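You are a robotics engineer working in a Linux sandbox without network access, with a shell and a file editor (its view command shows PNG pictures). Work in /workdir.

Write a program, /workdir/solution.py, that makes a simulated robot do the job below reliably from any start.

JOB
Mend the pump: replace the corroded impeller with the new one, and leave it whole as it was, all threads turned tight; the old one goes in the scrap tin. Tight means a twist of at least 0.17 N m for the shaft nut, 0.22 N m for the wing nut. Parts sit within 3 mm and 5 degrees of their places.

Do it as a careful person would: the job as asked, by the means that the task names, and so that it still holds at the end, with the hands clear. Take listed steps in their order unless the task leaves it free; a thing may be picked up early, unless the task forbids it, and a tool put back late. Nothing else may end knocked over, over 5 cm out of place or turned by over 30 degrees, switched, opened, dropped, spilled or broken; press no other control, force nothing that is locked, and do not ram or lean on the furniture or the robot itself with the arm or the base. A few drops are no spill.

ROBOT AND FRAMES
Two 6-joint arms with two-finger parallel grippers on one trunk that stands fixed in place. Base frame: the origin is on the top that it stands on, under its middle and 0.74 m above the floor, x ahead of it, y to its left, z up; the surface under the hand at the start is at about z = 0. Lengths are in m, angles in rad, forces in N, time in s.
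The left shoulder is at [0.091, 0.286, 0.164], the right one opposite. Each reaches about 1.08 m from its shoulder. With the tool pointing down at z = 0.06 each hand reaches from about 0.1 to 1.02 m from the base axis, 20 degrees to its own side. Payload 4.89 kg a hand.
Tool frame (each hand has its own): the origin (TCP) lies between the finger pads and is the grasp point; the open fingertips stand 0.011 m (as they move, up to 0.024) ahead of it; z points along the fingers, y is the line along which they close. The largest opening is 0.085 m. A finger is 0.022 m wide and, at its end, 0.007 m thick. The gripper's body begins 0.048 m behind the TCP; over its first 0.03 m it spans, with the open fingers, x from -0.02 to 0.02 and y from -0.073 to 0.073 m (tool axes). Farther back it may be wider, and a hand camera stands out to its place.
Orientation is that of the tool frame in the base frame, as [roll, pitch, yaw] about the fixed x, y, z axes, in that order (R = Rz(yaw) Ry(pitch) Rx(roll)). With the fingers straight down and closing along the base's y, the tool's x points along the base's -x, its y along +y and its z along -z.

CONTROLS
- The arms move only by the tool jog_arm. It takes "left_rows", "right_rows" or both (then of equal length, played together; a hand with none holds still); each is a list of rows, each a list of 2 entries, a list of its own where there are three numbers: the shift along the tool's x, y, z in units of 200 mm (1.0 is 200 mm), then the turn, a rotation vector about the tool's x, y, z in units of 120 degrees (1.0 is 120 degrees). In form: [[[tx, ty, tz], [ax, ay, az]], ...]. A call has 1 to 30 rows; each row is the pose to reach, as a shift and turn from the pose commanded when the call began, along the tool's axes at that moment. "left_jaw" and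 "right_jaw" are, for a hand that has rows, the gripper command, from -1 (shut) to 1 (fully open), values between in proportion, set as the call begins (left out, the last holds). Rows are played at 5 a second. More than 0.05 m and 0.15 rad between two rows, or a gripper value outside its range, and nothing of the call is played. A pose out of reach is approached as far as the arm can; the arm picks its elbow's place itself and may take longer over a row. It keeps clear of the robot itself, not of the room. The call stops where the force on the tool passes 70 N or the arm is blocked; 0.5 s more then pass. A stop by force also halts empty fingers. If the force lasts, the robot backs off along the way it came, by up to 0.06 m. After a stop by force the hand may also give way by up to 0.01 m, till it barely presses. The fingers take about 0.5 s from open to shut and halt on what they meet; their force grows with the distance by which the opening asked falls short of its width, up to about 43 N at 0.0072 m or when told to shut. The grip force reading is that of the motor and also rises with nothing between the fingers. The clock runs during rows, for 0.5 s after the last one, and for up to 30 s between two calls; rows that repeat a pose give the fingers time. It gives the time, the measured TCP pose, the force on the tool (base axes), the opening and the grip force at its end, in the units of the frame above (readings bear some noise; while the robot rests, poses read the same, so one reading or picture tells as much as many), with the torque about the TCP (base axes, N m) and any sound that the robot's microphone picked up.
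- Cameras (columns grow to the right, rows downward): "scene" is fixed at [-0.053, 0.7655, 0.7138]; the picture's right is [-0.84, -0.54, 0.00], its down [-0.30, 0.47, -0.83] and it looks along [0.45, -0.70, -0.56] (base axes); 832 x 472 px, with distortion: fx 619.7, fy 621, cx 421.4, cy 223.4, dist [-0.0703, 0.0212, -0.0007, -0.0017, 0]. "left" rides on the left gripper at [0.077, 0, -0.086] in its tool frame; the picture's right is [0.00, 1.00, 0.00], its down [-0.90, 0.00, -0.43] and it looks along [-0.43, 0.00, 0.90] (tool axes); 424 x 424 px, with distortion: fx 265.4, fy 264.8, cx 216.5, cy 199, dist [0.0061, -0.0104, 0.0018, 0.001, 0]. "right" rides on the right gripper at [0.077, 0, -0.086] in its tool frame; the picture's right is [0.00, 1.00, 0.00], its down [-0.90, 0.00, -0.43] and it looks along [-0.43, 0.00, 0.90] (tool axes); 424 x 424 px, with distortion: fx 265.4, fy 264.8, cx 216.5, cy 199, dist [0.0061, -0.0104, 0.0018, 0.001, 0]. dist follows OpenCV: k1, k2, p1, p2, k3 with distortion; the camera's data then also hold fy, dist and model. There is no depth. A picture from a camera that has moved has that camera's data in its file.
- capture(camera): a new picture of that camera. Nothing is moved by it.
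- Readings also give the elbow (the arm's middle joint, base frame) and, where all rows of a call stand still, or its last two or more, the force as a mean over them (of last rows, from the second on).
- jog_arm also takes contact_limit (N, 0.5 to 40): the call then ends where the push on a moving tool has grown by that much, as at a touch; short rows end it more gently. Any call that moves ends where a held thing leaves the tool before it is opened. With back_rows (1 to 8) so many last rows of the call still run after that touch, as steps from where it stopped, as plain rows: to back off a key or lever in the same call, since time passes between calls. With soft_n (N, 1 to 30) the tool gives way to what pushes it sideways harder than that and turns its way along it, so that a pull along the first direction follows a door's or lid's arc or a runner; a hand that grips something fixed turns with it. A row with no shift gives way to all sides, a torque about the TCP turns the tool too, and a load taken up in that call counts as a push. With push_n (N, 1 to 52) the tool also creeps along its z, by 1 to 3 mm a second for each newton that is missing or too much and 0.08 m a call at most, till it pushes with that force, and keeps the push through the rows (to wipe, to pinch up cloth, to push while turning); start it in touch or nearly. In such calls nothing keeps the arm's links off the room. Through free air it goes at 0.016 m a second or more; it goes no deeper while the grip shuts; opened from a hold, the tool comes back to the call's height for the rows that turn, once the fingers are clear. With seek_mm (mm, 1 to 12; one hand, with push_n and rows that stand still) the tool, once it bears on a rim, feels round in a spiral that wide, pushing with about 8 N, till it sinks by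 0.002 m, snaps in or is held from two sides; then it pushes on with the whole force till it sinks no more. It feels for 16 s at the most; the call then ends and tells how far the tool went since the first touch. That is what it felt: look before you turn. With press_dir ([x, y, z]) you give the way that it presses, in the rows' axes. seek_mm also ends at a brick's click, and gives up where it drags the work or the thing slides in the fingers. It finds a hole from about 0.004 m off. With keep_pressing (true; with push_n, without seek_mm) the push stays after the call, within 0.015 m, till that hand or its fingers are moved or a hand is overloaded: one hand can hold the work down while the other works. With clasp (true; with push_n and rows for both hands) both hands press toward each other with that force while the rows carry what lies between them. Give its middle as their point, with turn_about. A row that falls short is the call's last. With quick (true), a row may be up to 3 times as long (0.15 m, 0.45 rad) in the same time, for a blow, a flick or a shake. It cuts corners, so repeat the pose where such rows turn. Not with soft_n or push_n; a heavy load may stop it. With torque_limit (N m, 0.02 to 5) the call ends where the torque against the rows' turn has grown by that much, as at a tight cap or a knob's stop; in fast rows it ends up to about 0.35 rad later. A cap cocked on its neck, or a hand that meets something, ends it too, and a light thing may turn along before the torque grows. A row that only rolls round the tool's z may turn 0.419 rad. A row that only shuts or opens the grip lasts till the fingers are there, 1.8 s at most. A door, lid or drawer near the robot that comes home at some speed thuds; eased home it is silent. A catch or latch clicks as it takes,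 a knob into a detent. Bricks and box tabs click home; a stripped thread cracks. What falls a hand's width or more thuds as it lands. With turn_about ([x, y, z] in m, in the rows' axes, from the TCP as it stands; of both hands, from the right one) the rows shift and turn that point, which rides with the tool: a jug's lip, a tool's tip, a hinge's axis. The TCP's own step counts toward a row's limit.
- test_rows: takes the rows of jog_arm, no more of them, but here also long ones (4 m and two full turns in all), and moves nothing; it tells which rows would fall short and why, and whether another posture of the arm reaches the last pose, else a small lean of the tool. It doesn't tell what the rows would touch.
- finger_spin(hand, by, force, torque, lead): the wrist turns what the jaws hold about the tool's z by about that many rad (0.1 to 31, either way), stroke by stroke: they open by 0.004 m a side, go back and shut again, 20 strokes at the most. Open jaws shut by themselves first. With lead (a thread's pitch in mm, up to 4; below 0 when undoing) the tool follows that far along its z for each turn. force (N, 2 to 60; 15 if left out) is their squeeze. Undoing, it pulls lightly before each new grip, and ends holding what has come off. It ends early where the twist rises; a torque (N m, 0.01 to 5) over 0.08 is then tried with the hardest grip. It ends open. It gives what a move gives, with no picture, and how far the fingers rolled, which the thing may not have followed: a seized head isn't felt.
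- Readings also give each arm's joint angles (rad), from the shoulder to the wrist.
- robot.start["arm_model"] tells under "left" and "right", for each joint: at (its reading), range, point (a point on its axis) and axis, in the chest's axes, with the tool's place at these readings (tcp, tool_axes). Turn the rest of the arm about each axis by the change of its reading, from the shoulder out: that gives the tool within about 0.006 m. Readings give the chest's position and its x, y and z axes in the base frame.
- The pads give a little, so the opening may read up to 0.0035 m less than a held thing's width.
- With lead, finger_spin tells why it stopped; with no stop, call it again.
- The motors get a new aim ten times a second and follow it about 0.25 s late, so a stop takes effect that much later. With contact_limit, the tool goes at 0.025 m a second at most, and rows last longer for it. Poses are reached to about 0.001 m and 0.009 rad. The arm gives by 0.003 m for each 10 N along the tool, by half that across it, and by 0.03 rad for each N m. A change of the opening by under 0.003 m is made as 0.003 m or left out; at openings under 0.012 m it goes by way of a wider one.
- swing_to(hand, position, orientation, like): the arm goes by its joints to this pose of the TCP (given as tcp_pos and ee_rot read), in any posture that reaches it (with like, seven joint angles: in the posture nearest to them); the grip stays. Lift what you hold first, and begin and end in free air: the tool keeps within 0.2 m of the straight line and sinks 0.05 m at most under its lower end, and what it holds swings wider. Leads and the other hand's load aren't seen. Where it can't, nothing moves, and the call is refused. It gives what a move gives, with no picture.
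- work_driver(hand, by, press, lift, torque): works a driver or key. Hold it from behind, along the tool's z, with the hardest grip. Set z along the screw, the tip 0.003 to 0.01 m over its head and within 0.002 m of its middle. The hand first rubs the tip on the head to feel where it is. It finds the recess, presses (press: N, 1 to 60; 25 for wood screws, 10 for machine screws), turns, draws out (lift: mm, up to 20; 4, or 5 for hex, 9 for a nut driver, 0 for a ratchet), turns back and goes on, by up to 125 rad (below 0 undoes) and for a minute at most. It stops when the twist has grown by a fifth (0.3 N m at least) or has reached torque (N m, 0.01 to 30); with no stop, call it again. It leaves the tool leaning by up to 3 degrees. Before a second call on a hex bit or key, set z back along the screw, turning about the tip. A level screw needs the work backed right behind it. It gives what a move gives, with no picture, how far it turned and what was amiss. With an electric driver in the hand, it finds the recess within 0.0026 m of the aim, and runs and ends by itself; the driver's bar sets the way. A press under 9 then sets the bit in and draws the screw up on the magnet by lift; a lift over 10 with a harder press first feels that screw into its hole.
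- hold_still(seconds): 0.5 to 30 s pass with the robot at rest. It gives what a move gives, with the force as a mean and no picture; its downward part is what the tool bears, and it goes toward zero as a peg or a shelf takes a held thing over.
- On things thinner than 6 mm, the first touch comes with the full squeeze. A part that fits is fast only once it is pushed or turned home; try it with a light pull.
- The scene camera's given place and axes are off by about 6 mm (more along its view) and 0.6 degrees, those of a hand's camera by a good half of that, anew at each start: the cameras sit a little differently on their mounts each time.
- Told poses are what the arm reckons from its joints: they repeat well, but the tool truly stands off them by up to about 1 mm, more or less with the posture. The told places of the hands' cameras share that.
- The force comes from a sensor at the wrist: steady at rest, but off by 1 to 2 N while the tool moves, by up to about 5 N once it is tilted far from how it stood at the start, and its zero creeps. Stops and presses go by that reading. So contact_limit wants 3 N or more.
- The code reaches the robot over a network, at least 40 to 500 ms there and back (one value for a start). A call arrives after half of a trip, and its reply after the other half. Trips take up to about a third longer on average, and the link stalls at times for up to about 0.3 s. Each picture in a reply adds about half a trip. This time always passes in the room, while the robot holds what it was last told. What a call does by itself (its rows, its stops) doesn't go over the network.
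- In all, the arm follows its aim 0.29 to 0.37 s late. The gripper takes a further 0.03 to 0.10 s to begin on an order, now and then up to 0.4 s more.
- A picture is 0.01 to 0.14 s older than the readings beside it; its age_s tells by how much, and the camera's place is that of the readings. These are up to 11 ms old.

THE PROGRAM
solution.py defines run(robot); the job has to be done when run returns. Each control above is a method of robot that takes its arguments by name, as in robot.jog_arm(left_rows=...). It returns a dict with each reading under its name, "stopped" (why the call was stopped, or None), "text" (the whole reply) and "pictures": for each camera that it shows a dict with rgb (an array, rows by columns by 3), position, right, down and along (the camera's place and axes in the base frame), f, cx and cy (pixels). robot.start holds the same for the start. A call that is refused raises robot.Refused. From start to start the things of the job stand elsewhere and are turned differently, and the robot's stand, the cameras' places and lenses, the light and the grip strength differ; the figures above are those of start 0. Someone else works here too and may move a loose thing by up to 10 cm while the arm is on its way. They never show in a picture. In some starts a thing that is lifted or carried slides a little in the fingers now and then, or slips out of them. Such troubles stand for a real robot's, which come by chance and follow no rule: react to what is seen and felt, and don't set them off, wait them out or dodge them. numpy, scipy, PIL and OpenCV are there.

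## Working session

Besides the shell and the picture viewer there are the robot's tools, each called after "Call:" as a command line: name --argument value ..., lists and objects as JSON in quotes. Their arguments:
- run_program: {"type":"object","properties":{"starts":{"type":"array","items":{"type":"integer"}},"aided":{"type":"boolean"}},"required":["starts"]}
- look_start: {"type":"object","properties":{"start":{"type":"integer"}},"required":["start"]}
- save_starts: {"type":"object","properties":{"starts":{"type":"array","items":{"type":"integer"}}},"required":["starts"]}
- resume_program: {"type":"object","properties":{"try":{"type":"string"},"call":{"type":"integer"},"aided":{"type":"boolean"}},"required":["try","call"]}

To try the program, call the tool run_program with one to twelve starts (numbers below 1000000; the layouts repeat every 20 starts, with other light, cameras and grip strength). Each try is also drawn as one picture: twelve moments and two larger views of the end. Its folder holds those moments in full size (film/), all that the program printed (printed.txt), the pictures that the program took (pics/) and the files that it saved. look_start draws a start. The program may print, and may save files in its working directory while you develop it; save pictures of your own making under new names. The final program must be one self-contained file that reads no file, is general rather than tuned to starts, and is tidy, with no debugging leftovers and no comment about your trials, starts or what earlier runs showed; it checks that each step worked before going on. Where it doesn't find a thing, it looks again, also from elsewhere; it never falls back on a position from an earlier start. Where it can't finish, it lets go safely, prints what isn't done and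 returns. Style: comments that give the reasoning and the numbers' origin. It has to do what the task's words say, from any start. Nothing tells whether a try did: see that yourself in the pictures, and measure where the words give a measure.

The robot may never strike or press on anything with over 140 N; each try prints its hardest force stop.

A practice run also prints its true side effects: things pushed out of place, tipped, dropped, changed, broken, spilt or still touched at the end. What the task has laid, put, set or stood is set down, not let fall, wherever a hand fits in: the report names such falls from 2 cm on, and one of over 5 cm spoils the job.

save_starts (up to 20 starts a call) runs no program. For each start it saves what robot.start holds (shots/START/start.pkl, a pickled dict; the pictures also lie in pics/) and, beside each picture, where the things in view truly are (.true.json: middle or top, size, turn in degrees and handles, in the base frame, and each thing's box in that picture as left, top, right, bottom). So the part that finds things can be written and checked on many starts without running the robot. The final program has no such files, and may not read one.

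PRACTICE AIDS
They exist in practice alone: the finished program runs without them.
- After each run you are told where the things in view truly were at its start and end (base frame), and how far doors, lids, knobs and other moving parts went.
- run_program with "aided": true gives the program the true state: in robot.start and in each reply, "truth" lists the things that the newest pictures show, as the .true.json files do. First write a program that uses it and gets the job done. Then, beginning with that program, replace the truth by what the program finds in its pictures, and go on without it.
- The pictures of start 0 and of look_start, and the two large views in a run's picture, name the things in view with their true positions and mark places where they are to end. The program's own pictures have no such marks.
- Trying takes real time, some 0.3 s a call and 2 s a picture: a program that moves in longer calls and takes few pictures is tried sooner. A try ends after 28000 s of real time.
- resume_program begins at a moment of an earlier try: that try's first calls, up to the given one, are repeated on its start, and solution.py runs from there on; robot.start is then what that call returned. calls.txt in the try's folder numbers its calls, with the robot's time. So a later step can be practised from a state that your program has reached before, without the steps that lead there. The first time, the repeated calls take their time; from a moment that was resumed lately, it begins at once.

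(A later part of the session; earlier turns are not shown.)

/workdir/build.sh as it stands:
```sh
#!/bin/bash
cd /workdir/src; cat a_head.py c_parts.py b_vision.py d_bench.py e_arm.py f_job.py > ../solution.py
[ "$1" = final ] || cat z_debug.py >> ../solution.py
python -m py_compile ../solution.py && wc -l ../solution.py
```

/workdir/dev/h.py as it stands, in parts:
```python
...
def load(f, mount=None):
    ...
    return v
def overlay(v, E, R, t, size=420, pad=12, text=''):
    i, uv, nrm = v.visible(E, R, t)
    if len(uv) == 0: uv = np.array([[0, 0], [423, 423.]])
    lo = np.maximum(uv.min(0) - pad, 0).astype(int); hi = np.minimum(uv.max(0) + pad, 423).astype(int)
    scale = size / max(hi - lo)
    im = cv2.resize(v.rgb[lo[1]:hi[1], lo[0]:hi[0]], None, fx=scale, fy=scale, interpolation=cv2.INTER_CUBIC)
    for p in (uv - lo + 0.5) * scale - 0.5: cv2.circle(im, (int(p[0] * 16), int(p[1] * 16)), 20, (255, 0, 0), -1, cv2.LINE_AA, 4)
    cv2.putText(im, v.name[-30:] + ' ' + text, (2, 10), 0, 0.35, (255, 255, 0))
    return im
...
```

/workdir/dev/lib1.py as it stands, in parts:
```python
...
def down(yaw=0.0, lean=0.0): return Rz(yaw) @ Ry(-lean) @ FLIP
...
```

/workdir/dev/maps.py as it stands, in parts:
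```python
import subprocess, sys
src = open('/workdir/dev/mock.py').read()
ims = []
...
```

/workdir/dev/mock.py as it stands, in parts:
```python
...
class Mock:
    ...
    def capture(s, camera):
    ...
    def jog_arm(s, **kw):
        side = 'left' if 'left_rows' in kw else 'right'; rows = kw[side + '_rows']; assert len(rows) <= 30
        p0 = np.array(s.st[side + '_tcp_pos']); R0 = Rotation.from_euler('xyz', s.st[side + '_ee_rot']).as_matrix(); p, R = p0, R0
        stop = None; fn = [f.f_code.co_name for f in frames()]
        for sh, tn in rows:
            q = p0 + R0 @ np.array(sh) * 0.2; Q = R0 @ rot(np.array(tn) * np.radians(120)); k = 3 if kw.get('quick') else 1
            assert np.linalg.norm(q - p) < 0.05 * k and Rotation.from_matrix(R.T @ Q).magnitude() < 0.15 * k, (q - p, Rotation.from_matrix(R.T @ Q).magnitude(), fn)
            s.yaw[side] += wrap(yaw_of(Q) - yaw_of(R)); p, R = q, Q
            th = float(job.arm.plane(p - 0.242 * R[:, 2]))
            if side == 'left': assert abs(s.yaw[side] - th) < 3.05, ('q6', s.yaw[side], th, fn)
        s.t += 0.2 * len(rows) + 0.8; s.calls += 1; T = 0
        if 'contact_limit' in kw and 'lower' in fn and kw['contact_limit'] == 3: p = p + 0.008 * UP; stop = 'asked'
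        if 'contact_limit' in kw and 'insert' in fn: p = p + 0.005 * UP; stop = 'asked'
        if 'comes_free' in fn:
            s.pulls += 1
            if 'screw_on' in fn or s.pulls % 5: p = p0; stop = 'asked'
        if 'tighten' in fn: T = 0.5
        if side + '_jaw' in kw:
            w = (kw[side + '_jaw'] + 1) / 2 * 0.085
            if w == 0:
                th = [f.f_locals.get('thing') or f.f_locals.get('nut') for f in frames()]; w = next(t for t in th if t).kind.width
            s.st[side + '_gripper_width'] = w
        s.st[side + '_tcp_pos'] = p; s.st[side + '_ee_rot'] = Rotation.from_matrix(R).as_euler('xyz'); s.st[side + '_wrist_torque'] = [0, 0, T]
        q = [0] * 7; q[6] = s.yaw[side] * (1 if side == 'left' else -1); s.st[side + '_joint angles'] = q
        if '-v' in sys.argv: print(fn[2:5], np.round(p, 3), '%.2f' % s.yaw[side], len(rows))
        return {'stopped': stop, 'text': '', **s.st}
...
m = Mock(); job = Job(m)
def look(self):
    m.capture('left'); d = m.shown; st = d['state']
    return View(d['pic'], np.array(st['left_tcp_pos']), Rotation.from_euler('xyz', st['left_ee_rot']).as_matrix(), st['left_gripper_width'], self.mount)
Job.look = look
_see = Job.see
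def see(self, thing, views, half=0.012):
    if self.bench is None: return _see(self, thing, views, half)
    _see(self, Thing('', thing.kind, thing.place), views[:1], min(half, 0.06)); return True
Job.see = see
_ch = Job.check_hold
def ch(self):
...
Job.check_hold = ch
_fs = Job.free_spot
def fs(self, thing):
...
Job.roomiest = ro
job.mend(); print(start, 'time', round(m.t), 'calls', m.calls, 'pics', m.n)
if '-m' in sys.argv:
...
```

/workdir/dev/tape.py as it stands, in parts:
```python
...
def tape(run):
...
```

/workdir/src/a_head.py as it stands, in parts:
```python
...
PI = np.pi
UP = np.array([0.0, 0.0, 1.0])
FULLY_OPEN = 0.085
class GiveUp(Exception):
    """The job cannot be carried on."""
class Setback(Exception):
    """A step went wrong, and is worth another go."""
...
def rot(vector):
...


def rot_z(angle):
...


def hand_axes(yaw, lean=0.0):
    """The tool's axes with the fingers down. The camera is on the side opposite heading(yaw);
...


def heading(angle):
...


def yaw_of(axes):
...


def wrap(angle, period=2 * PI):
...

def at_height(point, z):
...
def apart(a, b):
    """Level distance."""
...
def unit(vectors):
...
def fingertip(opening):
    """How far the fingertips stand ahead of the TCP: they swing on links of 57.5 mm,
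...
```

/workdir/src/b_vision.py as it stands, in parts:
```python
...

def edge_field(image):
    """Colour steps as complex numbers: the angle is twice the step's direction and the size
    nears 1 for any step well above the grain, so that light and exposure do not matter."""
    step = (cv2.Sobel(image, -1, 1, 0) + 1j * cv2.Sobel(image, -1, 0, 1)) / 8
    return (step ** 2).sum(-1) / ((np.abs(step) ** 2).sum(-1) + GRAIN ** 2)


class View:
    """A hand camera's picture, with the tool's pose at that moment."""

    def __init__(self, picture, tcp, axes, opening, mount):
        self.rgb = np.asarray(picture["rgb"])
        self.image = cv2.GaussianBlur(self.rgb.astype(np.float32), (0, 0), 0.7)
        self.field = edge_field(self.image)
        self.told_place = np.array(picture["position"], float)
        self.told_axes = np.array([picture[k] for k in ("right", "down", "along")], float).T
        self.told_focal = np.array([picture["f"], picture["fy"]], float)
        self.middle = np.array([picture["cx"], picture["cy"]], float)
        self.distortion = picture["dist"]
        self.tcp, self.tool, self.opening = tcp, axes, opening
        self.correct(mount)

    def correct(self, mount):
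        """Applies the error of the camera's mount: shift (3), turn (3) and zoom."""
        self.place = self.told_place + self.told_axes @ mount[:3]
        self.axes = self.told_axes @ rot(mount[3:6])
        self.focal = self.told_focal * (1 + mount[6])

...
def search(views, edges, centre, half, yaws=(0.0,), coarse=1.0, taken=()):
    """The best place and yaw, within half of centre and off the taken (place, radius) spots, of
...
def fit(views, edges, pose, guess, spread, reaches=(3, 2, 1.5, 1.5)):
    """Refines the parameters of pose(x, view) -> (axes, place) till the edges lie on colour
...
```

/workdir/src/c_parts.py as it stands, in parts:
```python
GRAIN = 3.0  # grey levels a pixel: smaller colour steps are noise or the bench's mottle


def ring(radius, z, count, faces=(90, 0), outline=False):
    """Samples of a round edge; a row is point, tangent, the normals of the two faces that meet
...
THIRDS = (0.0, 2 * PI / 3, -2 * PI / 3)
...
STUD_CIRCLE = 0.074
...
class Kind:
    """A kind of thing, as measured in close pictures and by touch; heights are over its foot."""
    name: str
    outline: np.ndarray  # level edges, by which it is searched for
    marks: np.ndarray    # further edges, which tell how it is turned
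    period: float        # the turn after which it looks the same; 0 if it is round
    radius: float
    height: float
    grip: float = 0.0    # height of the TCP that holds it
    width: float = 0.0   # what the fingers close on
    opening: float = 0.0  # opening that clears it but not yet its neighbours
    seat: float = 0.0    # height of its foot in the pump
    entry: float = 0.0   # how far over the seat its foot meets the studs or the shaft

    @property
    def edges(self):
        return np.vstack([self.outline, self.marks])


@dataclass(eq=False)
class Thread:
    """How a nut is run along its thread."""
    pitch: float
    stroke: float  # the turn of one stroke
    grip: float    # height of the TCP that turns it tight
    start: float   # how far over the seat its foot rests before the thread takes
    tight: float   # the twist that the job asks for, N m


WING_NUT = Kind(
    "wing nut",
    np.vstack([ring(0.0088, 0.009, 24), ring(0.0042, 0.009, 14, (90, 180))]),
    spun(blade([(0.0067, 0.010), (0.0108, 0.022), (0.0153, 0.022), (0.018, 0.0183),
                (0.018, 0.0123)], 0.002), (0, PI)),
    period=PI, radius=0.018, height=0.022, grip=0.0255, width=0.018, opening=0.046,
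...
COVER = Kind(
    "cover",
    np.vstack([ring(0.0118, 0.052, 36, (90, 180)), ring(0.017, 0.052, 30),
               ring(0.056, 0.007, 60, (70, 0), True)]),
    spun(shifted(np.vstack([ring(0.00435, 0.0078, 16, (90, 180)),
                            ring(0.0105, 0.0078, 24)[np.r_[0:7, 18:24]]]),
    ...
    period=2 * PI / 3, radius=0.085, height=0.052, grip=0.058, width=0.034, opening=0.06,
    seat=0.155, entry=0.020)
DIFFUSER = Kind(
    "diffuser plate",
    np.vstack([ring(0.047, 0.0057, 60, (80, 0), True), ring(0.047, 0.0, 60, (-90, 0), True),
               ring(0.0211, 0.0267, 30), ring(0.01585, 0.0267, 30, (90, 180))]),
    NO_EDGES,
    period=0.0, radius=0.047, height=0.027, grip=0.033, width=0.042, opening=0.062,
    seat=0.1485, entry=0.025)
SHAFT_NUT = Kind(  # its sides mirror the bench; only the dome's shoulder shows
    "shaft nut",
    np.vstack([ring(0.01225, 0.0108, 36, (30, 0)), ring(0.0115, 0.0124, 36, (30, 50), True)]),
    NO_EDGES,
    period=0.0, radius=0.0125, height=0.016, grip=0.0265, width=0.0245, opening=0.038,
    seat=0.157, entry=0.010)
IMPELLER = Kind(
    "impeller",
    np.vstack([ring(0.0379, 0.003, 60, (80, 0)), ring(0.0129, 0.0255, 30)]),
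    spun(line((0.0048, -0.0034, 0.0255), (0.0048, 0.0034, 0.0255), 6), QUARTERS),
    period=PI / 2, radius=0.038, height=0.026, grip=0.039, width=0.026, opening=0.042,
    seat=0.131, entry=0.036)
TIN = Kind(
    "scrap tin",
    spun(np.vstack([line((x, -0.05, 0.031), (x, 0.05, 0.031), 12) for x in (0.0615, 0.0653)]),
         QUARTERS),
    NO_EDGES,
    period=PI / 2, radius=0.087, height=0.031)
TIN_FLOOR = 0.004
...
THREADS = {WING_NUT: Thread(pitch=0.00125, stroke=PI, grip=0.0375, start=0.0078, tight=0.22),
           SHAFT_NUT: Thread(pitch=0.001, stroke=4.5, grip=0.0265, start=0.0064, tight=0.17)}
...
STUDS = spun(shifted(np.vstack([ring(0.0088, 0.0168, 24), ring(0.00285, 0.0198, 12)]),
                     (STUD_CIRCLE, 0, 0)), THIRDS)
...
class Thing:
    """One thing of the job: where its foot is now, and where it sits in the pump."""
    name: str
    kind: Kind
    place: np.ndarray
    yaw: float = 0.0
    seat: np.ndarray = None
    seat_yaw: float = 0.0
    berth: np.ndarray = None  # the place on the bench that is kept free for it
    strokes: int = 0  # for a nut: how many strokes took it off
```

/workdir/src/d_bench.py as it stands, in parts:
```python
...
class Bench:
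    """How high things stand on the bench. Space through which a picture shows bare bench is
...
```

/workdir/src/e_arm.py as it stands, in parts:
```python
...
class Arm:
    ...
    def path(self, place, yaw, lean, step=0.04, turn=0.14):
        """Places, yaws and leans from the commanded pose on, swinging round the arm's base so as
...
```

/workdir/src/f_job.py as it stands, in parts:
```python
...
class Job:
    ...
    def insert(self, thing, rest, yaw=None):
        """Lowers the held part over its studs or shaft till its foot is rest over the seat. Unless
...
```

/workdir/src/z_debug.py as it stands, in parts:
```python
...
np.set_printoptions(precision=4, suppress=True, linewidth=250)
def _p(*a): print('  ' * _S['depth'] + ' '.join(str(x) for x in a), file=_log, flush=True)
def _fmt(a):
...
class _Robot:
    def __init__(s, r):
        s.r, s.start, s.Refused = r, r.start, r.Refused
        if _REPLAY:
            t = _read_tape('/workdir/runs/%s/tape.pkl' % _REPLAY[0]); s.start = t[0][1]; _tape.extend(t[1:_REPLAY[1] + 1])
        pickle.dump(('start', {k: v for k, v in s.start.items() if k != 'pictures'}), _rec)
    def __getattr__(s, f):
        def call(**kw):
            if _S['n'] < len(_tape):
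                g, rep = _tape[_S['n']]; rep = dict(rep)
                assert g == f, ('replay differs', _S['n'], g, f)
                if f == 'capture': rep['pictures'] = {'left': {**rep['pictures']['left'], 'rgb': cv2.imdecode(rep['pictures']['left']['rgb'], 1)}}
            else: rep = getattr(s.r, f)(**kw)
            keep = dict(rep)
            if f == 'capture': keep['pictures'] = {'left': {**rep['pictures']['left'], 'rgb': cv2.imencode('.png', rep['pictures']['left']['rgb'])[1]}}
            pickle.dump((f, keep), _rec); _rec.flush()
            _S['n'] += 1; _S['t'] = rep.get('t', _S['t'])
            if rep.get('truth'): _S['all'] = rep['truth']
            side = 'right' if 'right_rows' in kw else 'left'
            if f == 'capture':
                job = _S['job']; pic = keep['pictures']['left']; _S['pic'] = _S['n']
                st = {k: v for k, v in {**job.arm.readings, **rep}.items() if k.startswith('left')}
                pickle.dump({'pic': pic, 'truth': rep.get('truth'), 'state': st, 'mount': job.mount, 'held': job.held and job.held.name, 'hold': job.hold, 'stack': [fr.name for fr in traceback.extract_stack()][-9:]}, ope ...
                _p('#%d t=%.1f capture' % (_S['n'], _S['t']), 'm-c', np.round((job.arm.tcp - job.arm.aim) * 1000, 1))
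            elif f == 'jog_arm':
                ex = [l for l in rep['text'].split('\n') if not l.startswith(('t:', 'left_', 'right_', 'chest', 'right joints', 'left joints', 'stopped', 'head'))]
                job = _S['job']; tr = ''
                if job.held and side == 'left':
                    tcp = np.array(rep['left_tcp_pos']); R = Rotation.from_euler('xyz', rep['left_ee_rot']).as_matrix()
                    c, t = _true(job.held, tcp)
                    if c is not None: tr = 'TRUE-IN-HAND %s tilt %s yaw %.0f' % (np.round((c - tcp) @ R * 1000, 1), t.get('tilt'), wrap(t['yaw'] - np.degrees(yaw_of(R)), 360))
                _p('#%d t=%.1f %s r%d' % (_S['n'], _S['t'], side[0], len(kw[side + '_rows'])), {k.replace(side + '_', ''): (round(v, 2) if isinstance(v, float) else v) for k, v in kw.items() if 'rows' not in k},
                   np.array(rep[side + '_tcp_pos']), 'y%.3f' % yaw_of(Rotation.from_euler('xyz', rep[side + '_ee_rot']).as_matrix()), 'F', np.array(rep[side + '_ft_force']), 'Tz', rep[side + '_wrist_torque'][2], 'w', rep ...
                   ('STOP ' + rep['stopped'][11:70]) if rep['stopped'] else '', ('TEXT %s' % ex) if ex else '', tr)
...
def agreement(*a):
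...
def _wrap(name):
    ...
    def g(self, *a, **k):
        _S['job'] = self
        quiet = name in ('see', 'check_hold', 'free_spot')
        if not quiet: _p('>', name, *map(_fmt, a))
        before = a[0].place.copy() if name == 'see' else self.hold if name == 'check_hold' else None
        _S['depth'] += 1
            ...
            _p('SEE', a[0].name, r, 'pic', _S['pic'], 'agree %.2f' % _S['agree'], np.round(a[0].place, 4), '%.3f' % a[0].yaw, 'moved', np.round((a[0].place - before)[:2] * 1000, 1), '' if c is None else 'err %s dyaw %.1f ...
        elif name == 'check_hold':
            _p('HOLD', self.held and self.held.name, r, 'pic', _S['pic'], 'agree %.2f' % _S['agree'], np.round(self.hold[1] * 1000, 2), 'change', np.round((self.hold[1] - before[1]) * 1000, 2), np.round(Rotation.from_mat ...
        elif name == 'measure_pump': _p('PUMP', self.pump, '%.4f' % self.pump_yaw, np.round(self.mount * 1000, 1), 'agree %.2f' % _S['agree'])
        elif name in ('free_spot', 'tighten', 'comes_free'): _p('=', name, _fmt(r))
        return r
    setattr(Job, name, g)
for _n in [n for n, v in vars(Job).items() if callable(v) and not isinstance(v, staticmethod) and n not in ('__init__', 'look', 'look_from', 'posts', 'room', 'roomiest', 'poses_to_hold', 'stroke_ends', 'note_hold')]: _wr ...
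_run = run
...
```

View /workdir/tmp/m1.png

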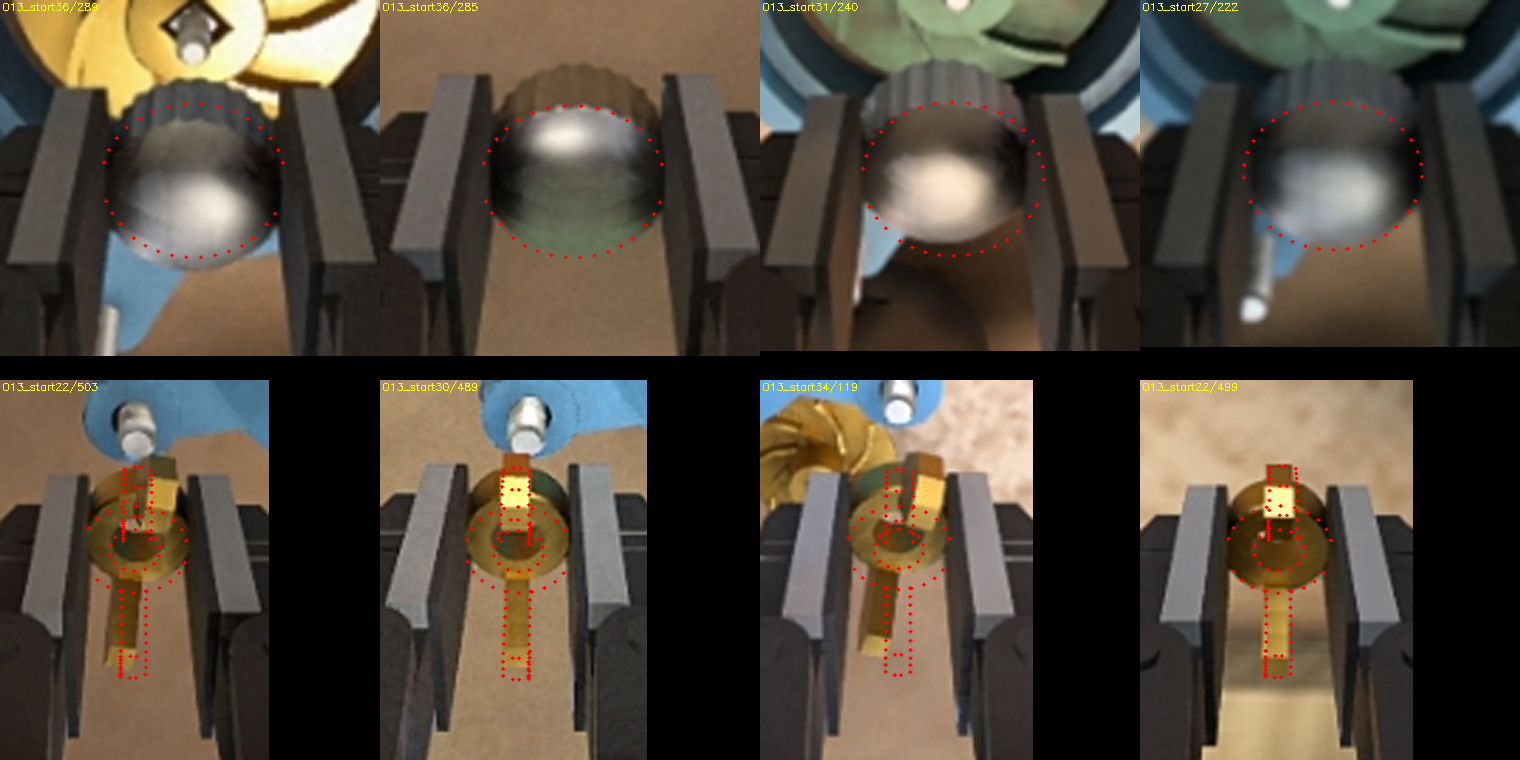

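```bash
cd /workdir && grep -l test_rows runs/*/calls.txt | head -3; grep -rh -i -m3 'fall short\|would reach\|all rows\|test_rows' runs/*/printed.txt runs/*/log.txt 2>/dev/null | cut -c1-400 | sort | uniq | head -8; ls runs/013_start25 | head -5; ls runs/013_start25/film; grep -h 'TEXT' runs/013_*/log.txt | sed 's/.*TEXT//; s/TRUE.*//' | sort | uniq -c | sort -rn | head
```

```text
runs/007_start0/calls.txt
runs/007_start12/calls.txt
{'stopped': None, 'text': 'left hand would fall short: row 2, 3 (row 2: joint 6 at its end (1 is at the shoulder); short by 0.002 m and 0.733 rad; another posture of the arm reaches the last pose)', 'left hand would fall short': 'row 2, 3 (row 2: joint 6 at its end (1 is at the shoulder); short by 0.002 m and 0.733 rad; another posture of the arm reaches the last pose)', 'truth': [{'name': 'new im
005.pkl
007.pkl
009.pkl
011.pkl
013.pkl
00_0s.png
01_38s.png
02_91s.png
03_136s.png
04_192s.png
05_274s.png
06_429s.png
07_600s.png
08_745s.png
09_874s.png
10_1080s.png
11_1201s.png
      1  ['stops so far: 1, the hardest at 75 N'] 
      1  ['left hand out of reach, approached as far as the arm can: row 4 (row 4: the arm would meet the other arm; short by 0.034 m and 0.0 rad)'] 
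      1  ['left hand out of reach, approached as far as the arm can: row 17 (row 17: the arm would meet the other arm; short by 0.006 m and 0.035 rad)'] 
      1  ['heard: thud'] 
```

View /workdir/runs/013_start25/film.png

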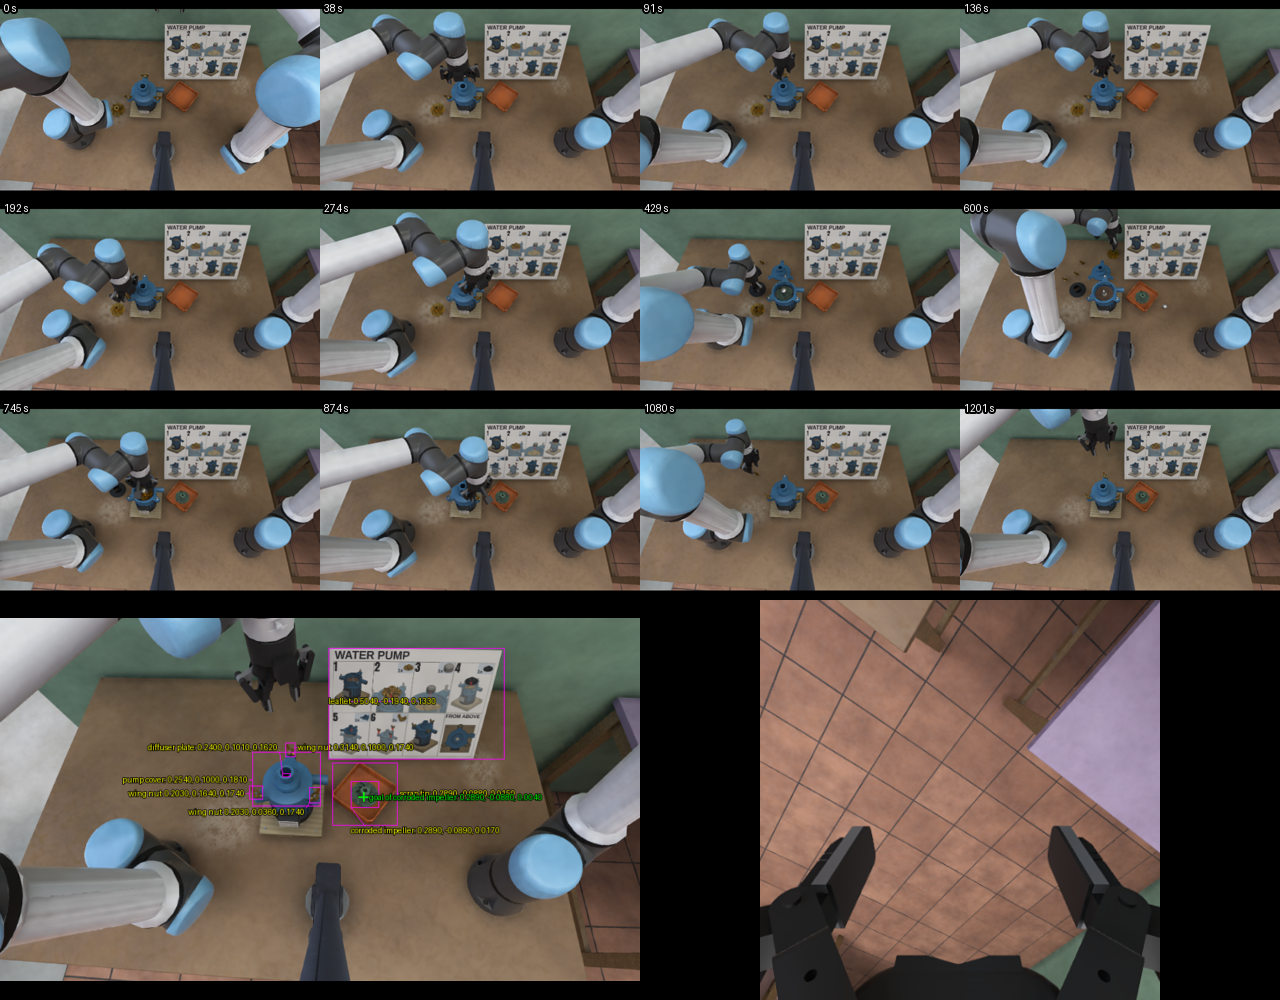

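```bash
cd /workdir && cat > dev/t24.py <<'EOF'
import pickle, glob, numpy as np
from scipy.spatial.transform import Rotation
np.set_printoptions(precision=2, suppress=True, linewidth=200)
for st in (25, 29, 22, 31):
    A, b, rv = [], [], []
    for f in sorted(glob.glob('runs/013_start%d/[0-9]*.pkl' % st)):
        d = pickle.load(open(f, 'rb')); s = d['state']; R = Rotation.from_euler('xyz', s['left_ee_rot']).as_matrix()
        A.append(np.c_[R, np.eye(3)[:, :2]]); b.append(np.array(d['pic']['position']) - s['left_tcp_pos'])
        rv.append(Rotation.from_matrix(R.T @ np.array([d['pic'][k] for k in ('right', 'down', 'along')]).T))
    x = np.linalg.lstsq(np.vstack(A), np.concatenate(b), rcond=None)[0]
    res = (np.array(b) - np.array(A) @ x) * 1000
    m = Rotation.concatenate(rv).mean(); dr = np.array([(m.inv() * r).as_rotvec() for r in rv]) * 1000
    print(st, len(b), x * 1000, 'res sd', res.std(0), 'max', np.abs(res).max(0), 'rot sd', dr.std(0), 'max', np.abs(dr).max(0))
EOF
python dev/t24.py; python - <<'EOF'
import sys; sys.path.insert(0, '/workdir/dev')
from tape import *
T = tape('013_start25'); print([k for k in T[5][1]], T[5][1]['text'])
EOF
grep -h -o "'text': '[^']*'" runs/007_start*/printed.txt | sort | uniq | cut -c1-250 | head
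```

```text
25 67 [ 76.81  -0.02 -86.29   0.76   0.44] res sd [0.17 0.14 0.17] max [0.43 0.38 0.42] rot sd [0.93 0.98 0.71] max [2.25 2.38 1.96]
29 63 [ 76.8   -0.02 -86.28   0.89   0.13] res sd [0.16 0.17 0.21] max [0.49 0.4  0.83] rot sd [0.85 0.78 0.77] max [1.92 1.75 1.9 ]
22 62 [ 76.82  -0.02 -86.32  -0.51  -1.03] res sd [0.16 0.17 0.2 ] max [0.35 0.61 0.52] rot sd [1.06 1.15 0.68] max [2.98 2.79 1.51]
31 30 [ 76.8   -0.   -86.32   0.79   1.02] res sd [0.13 0.2  0.17] max [0.29 0.55 0.47] rot sd [2.17 1.92 1.17] max [3.75 3.64 2.63]
['stopped', 'text', 'taken', 'truth', 'pictures'] taken
'text': 'every row is in reach'
'text': 'left hand would fall short: row 2, 3 (row 2: joint 6 at its end (1 is at the shoulder); short by 0.002 m and 0.733 rad; another posture of the arm reaches the last pose)'
```

```bash
cd /workdir && cp -r src tmp/src_v1 && cat > src/e_arm.py <<'EOF'
# ------------------------------------------------------------------------------------ motion

class Arm:
    """Drives one arm to poses given in the base frame. A pose of the hand is a place, a yaw and
    a lean about the line along which the fingers close."""

    def __init__(self, robot, side):
        self.robot, self.side = robot, side
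        self.hand = 1 if side == "left" else -1  # the arms are mirror images
        self.base = at_height(robot.start["arm_model"][side]["point"][0], 0.0)
        self.read(robot.start)
        self.take_measured_pose()
        # The camera is kept in the tool frame, so that eye and hand share one reckoning.
        camera = robot.start["pictures"][side]
        self.eye = (camera["position"] - self.tcp) @ self.axes
        self.eye_axes = self.axes.T @ np.transpose([camera[k] for k in ("right", "down", "along")])

    def read(self, reply):
        self.tcp, angles, self.force, torque, self.joints = (
            np.array(reply[f"{self.side}_{name}"], float)
            for name in ("tcp_pos", "ee_rot", "ft_force", "wrist_torque", "joint angles"))
        self.axes = Rotation.from_euler("xyz", angles).as_matrix()
        self.twist, self.opening = torque[2], reply[f"{self.side}_gripper_width"]

    def take_measured_pose(self):
        """Rows count from the commanded pose (origin), which a stop sets to the measured one. The
        wrist's joint tells which full turn the yaw is in."""
        self.aim, self.origin, self.origin_axes, self.settled = self.tcp, self.tcp, self.axes, 0
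        rough = self.hand * (self.joints[6] - self.joints[0])
        self.yaw = rough + wrap(yaw_of(self.axes) - rough)
        self.lean = round(np.arcsin(self.axes[:, 2] @ heading(self.yaw)), 1)

    def settle(self):
        """After a stop under load, the origin is known to a millimetre or two only. Readings in
        free air show where it is; their running mean averages out the joints' sticking."""
        self.settled += 1
        self.origin = self.origin + (self.tcp - self.origin) / self.settled
        turn = Rotation.from_matrix(self.axes @ self.origin_axes.T).as_rotvec()
        self.origin_axes = rot(turn / self.settled) @ self.origin_axes

    def polar(self, place):
        offset = place - self.base
        return np.arctan2(offset[..., 1], offset[..., 0]), apart(place, self.base)

    def plane(self, place):
        """The direction of the arm with its wrist over this place, which is also the yaw in the
        middle of the wrist's range. The wrist stands 0.133 m beside the plane of the arm."""
        bearing, radius = self.polar(place)
        return bearing + self.hand * np.arcsin(0.133 / np.maximum(radius, 0.134))

    def path(self, place, yaw, lean, step=0.04, turn=0.14):
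        """Poses from the last one on, swinging round the arm's base so as never to pass close to
        it. The default step and turn stay just under what a row may do."""
        start = np.array([*self.polar(self.aim), self.aim[2], self.yaw, self.lean])
        change = np.array([*self.polar(place), place[2], yaw, lean]) - start
        length = np.linalg.norm(change[:3] * [start[1] + max(change[1], 0), 1, 1])
        count = int(max(length / step, np.hypot(*change[3:]) / turn)) + 1
        bearing, radius, z, yaws, leans = (start + np.outer(np.arange(count) + 1, change / count)).T
        places = self.base + np.c_[radius * np.cos(bearing), radius * np.sin(bearing), z]
        return list(zip(places, yaws, leans))

    def rows(self, poses):
        rows, turn = [], np.zeros(3)
        for place, yaw, lean in poses:
            short = Rotation.from_matrix(self.origin_axes.T @ hand_axes(yaw, lean)).as_rotvec()
            long = short - 2 * PI * unit(short + 1e-12)  # the same turn, past half a circle
            turn = min(short, long, key=lambda vector: np.linalg.norm(vector - turn))
            shift = (place - self.origin) @ self.origin_axes
            rows.append([(shift / 0.2).tolist(), (turn / np.radians(120)).tolist()])
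        return {f"{self.side}_rows": rows}

    def play(self, poses, opening=None, **options):
        """Goes through the poses, five a second; returns why it stopped short, or None."""
        if opening is not None:
            options[f"{self.side}_jaw"] = 2 * opening / FULLY_OPEN - 1
        for first in range(0, len(poses), 30):
            batch = poses[first:first + 30]
            reply = self.robot.jog_arm(**self.rows(batch), **options)
            self.read(reply)
            if reply["stopped"] or "out of reach" in reply["text"]:
                self.take_measured_pose()
                return reply["stopped"] or "a pose is out of reach"
            self.aim, self.yaw, self.lean = batch[-1]
            self.origin, self.origin_axes = self.aim, hand_axes(self.yaw, self.lean)
        return None

    def move(self, place=None, yaw=None, lean=None, step=0.04, turn=0.14, wait=0, **options):
        """Moves the hand, after wait rows for the fingers; what is left out stays as it is.
        Returns whether a contact or torque limit ended the move."""
        now = (self.aim, self.yaw, self.lean)
        goal = [old if new is None else new for old, new in zip(now, (place, yaw, lean))]
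        poses = self.path(*goal, step, turn)
        stop = self.play([now] * wait + poses + poses[-1:], **options)
        if stop and "asked" not in stop:  # only the limits that were asked for are no mishap
            raise Setback(stop)
        return bool(stop)

    def glide(self, *pose, **options):
        """A move that ends in free air."""
        if self.move(*pose, **options):
            raise Setback("the hand met something on its way")
        self.settle()

    def rise(self, height, **options):
        self.glide(self.aim + height * UP, **options)

    def grip(self, opening):
        self.move(wait=1, opening=opening)

    def stroke(self, place, yaw, opening, turn=0.43, **options):
        """Sets the fingers, then rolls the hand; by default as fast as the wrist may."""
        return self.move(place, yaw, turn=turn, wait=2, opening=opening, quick=True, **options)
EOF
python - <<'EOF'
p='/workdir/src/b_vision.py'; s=open(p).read()
a=s.index("    def __init__(self, picture, tcp"); b=s.index("    def correct(self")
s=s[:a]+'''    def __init__(self, picture, arm, mount):
        self.rgb = np.asarray(picture["rgb"])
        self.image = cv2.GaussianBlur(self.rgb.astype(np.float32), (0, 0), 0.7)
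        self.field = edge_field(self.image)
        self.tcp, self.tool, self.opening = arm.tcp, arm.axes, arm.opening
        self.told_place, self.told_axes = arm.tcp + arm.axes @ arm.eye, arm.axes @ arm.eye_axes
        self.told_focal = np.array([picture["f"], picture["fy"]], float)
        self.middle = np.array([picture["cx"], picture["cy"]], float)
        self.distortion = picture["dist"]
        self.correct(mount)

'''+s[b:]
open(p,'w').write(s)

p='/workdir/src/c_parts.py'; s=open(p).read()
s="# ------------------------------------------------------------------------------------- parts\n\n"+s.replace("GRAIN = 3.0  # grey levels a pixel: smaller colour steps are noise or the bench's mottle\n\n\n","")
s=s.replace("""    entry: float = 0.0   # how far over the seat its foot meets the studs or the shaft
""","""    entry: float = 0.0   # how far over the seat its foot meets the studs or the shaft
    fits: float = PI     # the turn after which it sits in the pump as it did
    play: float = 0.0    # how far it can turn on its studs or shaft
""")
s=s.replace("seat=0.155, entry=0.020)","seat=0.155, entry=0.020, fits=2 * PI, play=0.008)")
s=s.replace("seat=0.1485, entry=0.025)","seat=0.1485, entry=0.025, fits=2 * PI)")
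s=s.replace("seat=0.131, entry=0.036)","seat=0.131, entry=0.036, fits=PI / 2, play=0.06)")
s=s.replace("""    tight: float   # the twist that the job asks for, N m
""","""    tight: float   # the twist that the job asks for, N m

    @property
    def lead(self):
        \"\"\"How far one stroke takes the nut.\"\"\"
        return self.pitch * self.stroke / (2 * PI)
""")
s=s.replace("""    strokes: int = 0  # for a nut: how many strokes took it off
""","""
    @property
    def on_pump(self):
        return self.place[2] > 0.1
""")
open(p,'w').write(s)
p='/workdir/src/b_vision.py'; s=open(p).read()
s=s.replace("def edge_field(image):","GRAIN = 3.0  # grey levels a pixel: smaller colour steps are noise or the bench's mottle\n\n\ndef edge_field(image):",1)
open(p,'w').write(s)
EOF
cat > src/f_job.py <<'EOF'
# --------------------------------------------------------------------------------------- job

# Camera stations (x, y, yaw) that show the bench in reach from several sides, high over it all.
SURVEY = [(0.38, 0.12, 0.0), (0.38, 0.12, PI / 2), (0.36, -0.2, PI / 2), (0.36, -0.2, 0.0),
          (0.38, 0.0, -PI / 2), (0.36, -0.15, -PI), (0.22, 0.08, -PI), (0.22, 0.08, -PI / 2),
          (0.22, 0.08, PI / 2)]
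SURVEY_HEIGHT = 0.46
SURVEY_MIDDLE, SURVEY_HALF = np.array([0.3, 0.1, 0.0]), 0.5

# The hand as upright cylinders (x, y, z of the foot in the tool frame, radius): linkage, knuckles,
# body and camera.
HAND = [(0, 0.04, -0.02, 0.022), (0, -0.04, -0.02, 0.022), (0, 0.05, -0.048, 0.025),
        (0, -0.05, -0.048, 0.025), (0, 0, -0.048, 0.042), (0.077, 0, -0.06, 0.035)]
WRIST = 0.242     # from the TCP back to the wrist's middle
ROLL = 2.95       # the wrist rolls 3.05 either way
NEAREST = 0.26    # with the wrist nearer its base, the arm can't fold down to the bench
HOVER = 0.05      # over the grip: the part shows between the fingers, which clear all parts
SEEN = 0.35       # the agreement from which a thing counts as seen
PULL = 0.003      # aiming this much too high pulls on a nut with up to 10 N
TRIES = 6

# Tries to get a part over its studs or shaft, which leave it about 1 mm of play:
# (mm along the tool's x, mm along its y, turns in units of the part's own play).
NUDGES = [(0, 0, 0), (0.9, 0, 0), (-0.9, 0, 0), (0, 0.8, 0), (0, -0.8, 0), (0, 0, 1), (0, 0, -1),
          (1.2, 1.0, 0), (-1.2, -1.0, 0), (1.2, -1.0, 0), (-1.2, 1.0, 0), (2, 0, 0), (-2, 0, 0)]


class Job:
    def __init__(self, robot):
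        self.robot, self.arm = robot, Arm(robot, "left")
        self.mount = np.zeros(7)
        self.pump = self.pump_yaw = self.tin = self.bench = self.swing = None
        self.things = []
        self.fixtures = []  # posts (x, y, top, radius) that the map of the bench lacks
        self.held = self.hold = None  # the thing in the fingers, and its pose in the tool frame
        self.to_do = ["finding the things"]

    # ---- looking

    def look(self):
        return View(self.robot.capture(camera="left")["pictures"]["left"], self.arm, self.mount)

    def look_from(self, place, yaw):
        self.arm.glide(place, yaw, 0.0, step=0.07, turn=0.3, quick=True, opening=FULLY_OPEN)
        return self.look()

    def survey(self, turn=0.0):
        self.arm.glide(at_height(self.arm.aim, SURVEY_HEIGHT))
        return [self.look_from(np.array([x, y, SURVEY_HEIGHT]), yaw + turn) for x, y, yaw in SURVEY]

    def measure_pump(self, survey):
        """Finds the pump, and learns from it how the camera sits on the hand: an error of the
        mount shifts the pump to opposite sides in pictures from opposite yaws."""
        rough, _ = search(survey, COVER.outline, SURVEY_MIDDLE + COVER.seat * UP, SURVEY_HALF,
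                          coarse=2.5)
        if agreement(survey, COVER.outline, np.eye(3), rough) < 0.05:
            raise Setback("the pump is nowhere to be seen")
        self.arm.glide(at_height(rough, SURVEY_HEIGHT), step=0.07, quick=True)
        close = [self.look_from(at_height(rough, 0.25), self.arm.plane(rough) + turn)
                 for turn in (2.35, 0.8, -0.8, -2.35)]
        apparent = [search([view], COVER.outline, rough, 0.02)[0][:2] for view in close]
        system = np.vstack([np.c_[np.eye(2), -view.tool[:2, :2]] for view in close])
        start = np.linalg.lstsq(system, np.concatenate(apparent), rcond=None)[0]
        shift = close[0].told_axes.T @ close[0].tool[:, :2] @ start[2:]

        def pose(x, view):
            view.correct(x[3:])
            return rot_z(x[2]), at_height(x, COVER.seat)

        views = survey + close
        spread = [0.002, 0.002, 0.05] + [0.003] * 3 + [0.006] * 3 + [0.004]
        x = fit(views, COVER.outline, pose, [*start[:2], 0, *shift, 0, 0, 0, 0], spread,
                (5, 4, 3, 2))
        for view in views:
            pose(x, view)
        x[2] = max(np.arange(-PI / 3, PI / 3, 0.015),
                   key=lambda yaw: agreement(close, STUDS, rot_z(yaw), at_height(x, COVER.seat)))
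        edges = np.vstack([COVER.outline, STUDS])
        x = fit(views, edges, pose, x, spread)
        for view in views:
            axes, place = pose(x, view)
        if agreement(close, edges, axes, place) < SEEN:
            raise Setback("the pump is not where it seemed to be")
        self.pump, self.pump_yaw, self.mount = at_height(place, 0.0), x[2], x[3:]
        return close

    def see(self, thing, views, half=0.012):
        """Looks for the thing, upright, within half of where it was, and notes where it is."""
        kind, z = thing.kind, thing.place[2]
        taken = [(other.place, other.kind.radius) for other in self.things
                 if other not in (thing, self.held, self.tin) and not other.on_pump]
        taken = taken + [(self.pump, 0.06)] if half > 0.05 else ()
        yaws = np.arange(0, kind.period, 0.06) if kind is TIN else (thing.yaw,)
        place, yaw = search(views, kind.outline, thing.place, half, yaws, taken=taken)

        def pose(x, _=None):
            return rot_z(x[2]), at_height(x, z)

        x = fit(views, kind.outline, pose, [*place[:2], yaw], [0.002, 0.002, 0.03], (3, 2))
        if len(kind.marks):
            x[2] = max(thing.yaw + np.arange(-0.5, 0.5, 0.02) * kind.period,
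                       key=lambda turn: agreement(views, kind.marks, rot_z(turn), at_height(x, z)))
        x = fit(views, kind.edges, pose, x, [0.002, 0.002, 0.05], (2, 1.5, 1.5))
        if agreement(views, kind.edges, *pose(x)) < SEEN:
            return False
        thing.place, thing.yaw = at_height(x, z), x[2] if kind.period else thing.yaw
        return True

    def find(self, thing):
        """Looks for a thing that is not where it was: round that place, then all over."""
        arm, views = self.arm, []
        thing.place = at_height(thing.place, 0.0)
        bearing, radius = arm.polar(thing.place)
        over = arm.base + np.clip(radius, 0.3, 0.7) * heading(min(bearing, self.swing - 0.4))
        for turn in (0.0, 1.6, -1.6):
            yaw = arm.plane(over) + turn
            z = self.clear_height([(over, yaw, 0.0)], FULLY_OPEN, 0.2)
            self.travel(at_height(over, z), yaw, opening=None if self.held else FULLY_OPEN)
            views.append(self.look())
            if len(views) > 1 and self.see(thing, views, 0.16):
                return
        thing.place = SURVEY_MIDDLE
        if self.held or not self.see(thing, self.survey(), SURVEY_HALF):
            raise GiveUp(f"the {thing.name} is nowhere to be seen")

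    def take_stock(self):
        """Finds the pump, the tin and the new impeller, and maps the bench."""
        survey, trouble = [], None
        for turn in (0.0, 0.3, 0.6):
            survey += self.survey(turn)
            self.things = []
            try:
                close = self.measure_pump(survey)
                for name, kind in (("scrap tin", TIN), ("new impeller", IMPELLER)):
                    thing = Thing(name, kind, SURVEY_MIDDLE)
                    if not self.see(thing, survey, SURVEY_HALF):
                        raise Setback(f"the {name} is nowhere to be seen")
                    self.things.append(thing)
                self.bench = Bench(survey + close, self.pump, self.things)
                return self.things
            except Setback as setback:
                trouble = setback
        raise GiveUp(trouble)

    # ---- keeping clear

    def posts(self, spare=None):
        """The fixtures, the things and the places kept for them, as (x, y, top, radius)."""
        return self.fixtures + [
            (*place[:2], place[2] + thing.kind.height, thing.kind.radius)
            for thing in self.things if thing not in (spare, self.held)
            for place in (thing.place, thing.berth) if place is not None]

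    def room(self, poses, opening, spare=None):
        """The gap round the hand, its load and the wrist at each of the poses."""
        shape = HAND + [(0, side * (opening / 2 + 0.004), fingertip(opening), 0.012)
                        for side in (1, -1)]
        if self.held:
            shape.append((*self.hold[1], self.held.kind.radius))
        shape, bodies = np.array(shape), []
        for place, yaw, lean in poses:
            axes = hand_axes(yaw, lean)
            wrist = place - WRIST * axes[:, 2]
            # The wrist's other joints lie 0.1 m back along the arm and 0.13 m to its left.
            joints = np.array([[0, 0, -0.06], [-0.1, 0, -0.06], [-0.1, 0.13, -0.06]])
            joints = wrist + joints @ rot_z(self.arm.plane(wrist)).T
            bodies.append(np.r_[np.c_[place + shape[:, :3] @ axes.T, shape[:, 3]],
                                np.c_[joints, [0.05, 0.055, 0.06]]])
        return self.bench.gap(np.array(bodies), self.posts(spare))

    def clear_height(self, poses, opening, z):
        """The least height from z up at which all the poses have room."""
        while z < 0.39 and self.room([(at_height(place, z), *turn) for place, *turn in poses],
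                                     opening).min() < 0.01:
            z += 0.02
        return z

    def travel(self, place, yaw, lean=0.0, opening=None):
        """Up, across at the lowest height that has room all the way, and down."""
        arm = self.arm
        z = self.clear_height(arm.path(place, yaw, lean, step=0.015),
                              max(opening or 0, arm.opening), max(arm.aim[2], place[2]))
        pace = {} if self.held else {"turn": 0.3, "quick": True}
        if z > arm.aim[2] + 0.001:
            arm.glide(at_height(arm.aim, z))
        arm.glide(at_height(place, z), yaw, lean, opening=opening, **pace)
        if z > place[2] + 0.001:
            arm.glide(place)

    def roomiest(self, poses, opening, spare=None):
        """Of the poses in reach, the one with the most room; where there is plenty, the one that
        leans and turns least. Returns the pose and its room."""
        arm, reachable = self.arm, []
        for place, yaw, lean in poses:
            wrist = place - WRIST * hand_axes(yaw, lean)[:, 2]
            plane = arm.plane(wrist)
            if apart(wrist, arm.base) > NEAREST and abs(yaw - plane) < ROLL and plane < self.swing:
                reachable.append((place, yaw, lean))
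        if not reachable:
            return None, -np.inf
        room = self.room(reachable, opening, spare)
        _, yaws, leans = zip(*reachable)
        score = np.minimum(room, 0.04) - 0.15 * np.abs(leans) - 0.002 * np.abs(yaws - arm.yaw)
        return reachable[score.argmax()], room[score.argmax()]

    def pose_to_leave(self, place, spare=None):
        """The hand's best pose for setting the held thing down at this place."""
        lean = self.arm.lean
        poses = [(place - hand_axes(yaw, lean) @ self.hold[1], yaw, lean)
                 for yaw in self.arm.yaw + np.arange(-24, 25) * PI / 12]
        pose, _ = self.roomiest(poses, self.held.kind.opening, spare)
        if pose is None:
            raise Setback(f"the place for the {self.held.name} is out of reach")
        return pose

    def widest_swing(self, studs):
        """How far left the arm may turn before its shoulder, a cap of 0.065 m radius that stands
        0.15 m to the right of the arm's plane, comes within 0.015 m of the pump."""
        planes = np.arange(-1.0, 0.9, 0.01)
        caps = self.arm.base + 0.15 * np.array([heading(plane - PI / 2) for plane in planes])
        gaps = [apart(caps, stud) - WING_NUT.radius for stud in studs]
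        gap = np.min(gaps + [apart(caps, self.pump) - 0.062], 0) - 0.065
        return min(planes[gap < 0.015], default=planes[-1])

    def free_spot(self, thing):
        """A place for the thing on bare bench, near the pump but with room round it, where the
        upright hand can set it down and take it again."""
        arm, kind, spots = self.arm, thing.kind, self.bench.spots[::2, ::2].reshape(-1, 3)
        reach = apart(spots, arm.base)
        gap = self.bench.gap(np.c_[spots, np.full(len(spots), kind.radius)][:, None],
                             self.posts(thing))
        usable = ((reach > NEAREST + 0.03) & (reach < 0.8) & (gap > 0.015)
                  & (arm.plane(spots) < self.swing) & (spots[:, 0] > arm.base[0] + 0.12))
        cost = apart(spots, self.pump) - 6 * np.minimum(gap, 0.03)
        for spot in spots[usable][np.argsort(cost[usable])]:
            poses = [(spot + kind.grip * UP, yaw, 0.0) for yaw in np.arange(-PI, PI, PI / 6)]
            if self.roomiest(poses, kind.opening, thing)[1] > 0.012:
                return spot
        raise GiveUp(f"there is no room for the {thing.name}")

    # ---- taking and leaving

    @staticmethod
    def grip_place(thing, yaw=0.0, lean=0.0):
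        """Where the TCP grips a thing. A leaning finger's corner dips, and so is kept higher."""
        tip = fingertip(thing.kind.width)
        return (thing.place + (thing.kind.grip - tip + 0.011 * abs(lean)) * UP
                - tip * hand_axes(yaw, lean)[:, 2])

    def grasp(self, thing, yaw, lean=0.0):
        """From over the thing, feels its way down, shuts the fingers and sees that they have it."""
        arm, place = self.arm, self.grip_place(thing, yaw, lean)
        arm.glide(at_height(place, arm.aim[2]), yaw, lean)
        arm.glide(place, step=0.005, contact_limit=6)
        arm.grip(0.0)
        if abs(arm.opening - thing.kind.width) > 0.004 or not self.see(thing, [self.look()], 0.005):
            raise Setback(f"the fingers did not close on the {thing.name}")

    def note_hold(self, thing):
        """The fingers centre what they hold along the line on which they close."""
        arm, self.held = self.arm, thing
        self.hold = arm.axes.T @ rot_z(thing.yaw), (thing.place - arm.tcp) @ arm.axes * [1, 0, 1]

    def follow_hold(self):
        """Notes where the held thing is now."""
        self.held.place = self.arm.tcp + self.arm.axes @ self.hold[1]
        self.held.yaw = yaw_of(self.arm.axes @ self.hold[0])

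    def check_hold(self):
        """Measures how the thing sits in the fingers. One picture can't tell a slide along them
        from one across, so after more than a slight one the thing has to be taken anew."""
        thing, was = self.held, self.hold[1]
        self.follow_hold()
        seen = self.see(thing, [self.look()], 0.006)
        self.note_hold(thing)
        if not seen or np.linalg.norm(self.hold[1] - was) > 0.0015:
            raise Setback(f"the {thing.name} has slid in the fingers")

    def let_go(self):
        self.follow_hold()
        opening, self.held = self.held.kind.opening, None
        self.arm.grip(opening)
        self.arm.rise(HOVER, step=0.015)

    def pick_up(self, thing):
        """Takes a thing from the bench. It is looked at last from just over it, since it may have
        been moved while the hand was on its way."""
        arm, kind = self.arm, thing.kind
        step = PI if kind is WING_NUT else PI / 12
        for _ in range(TRIES):
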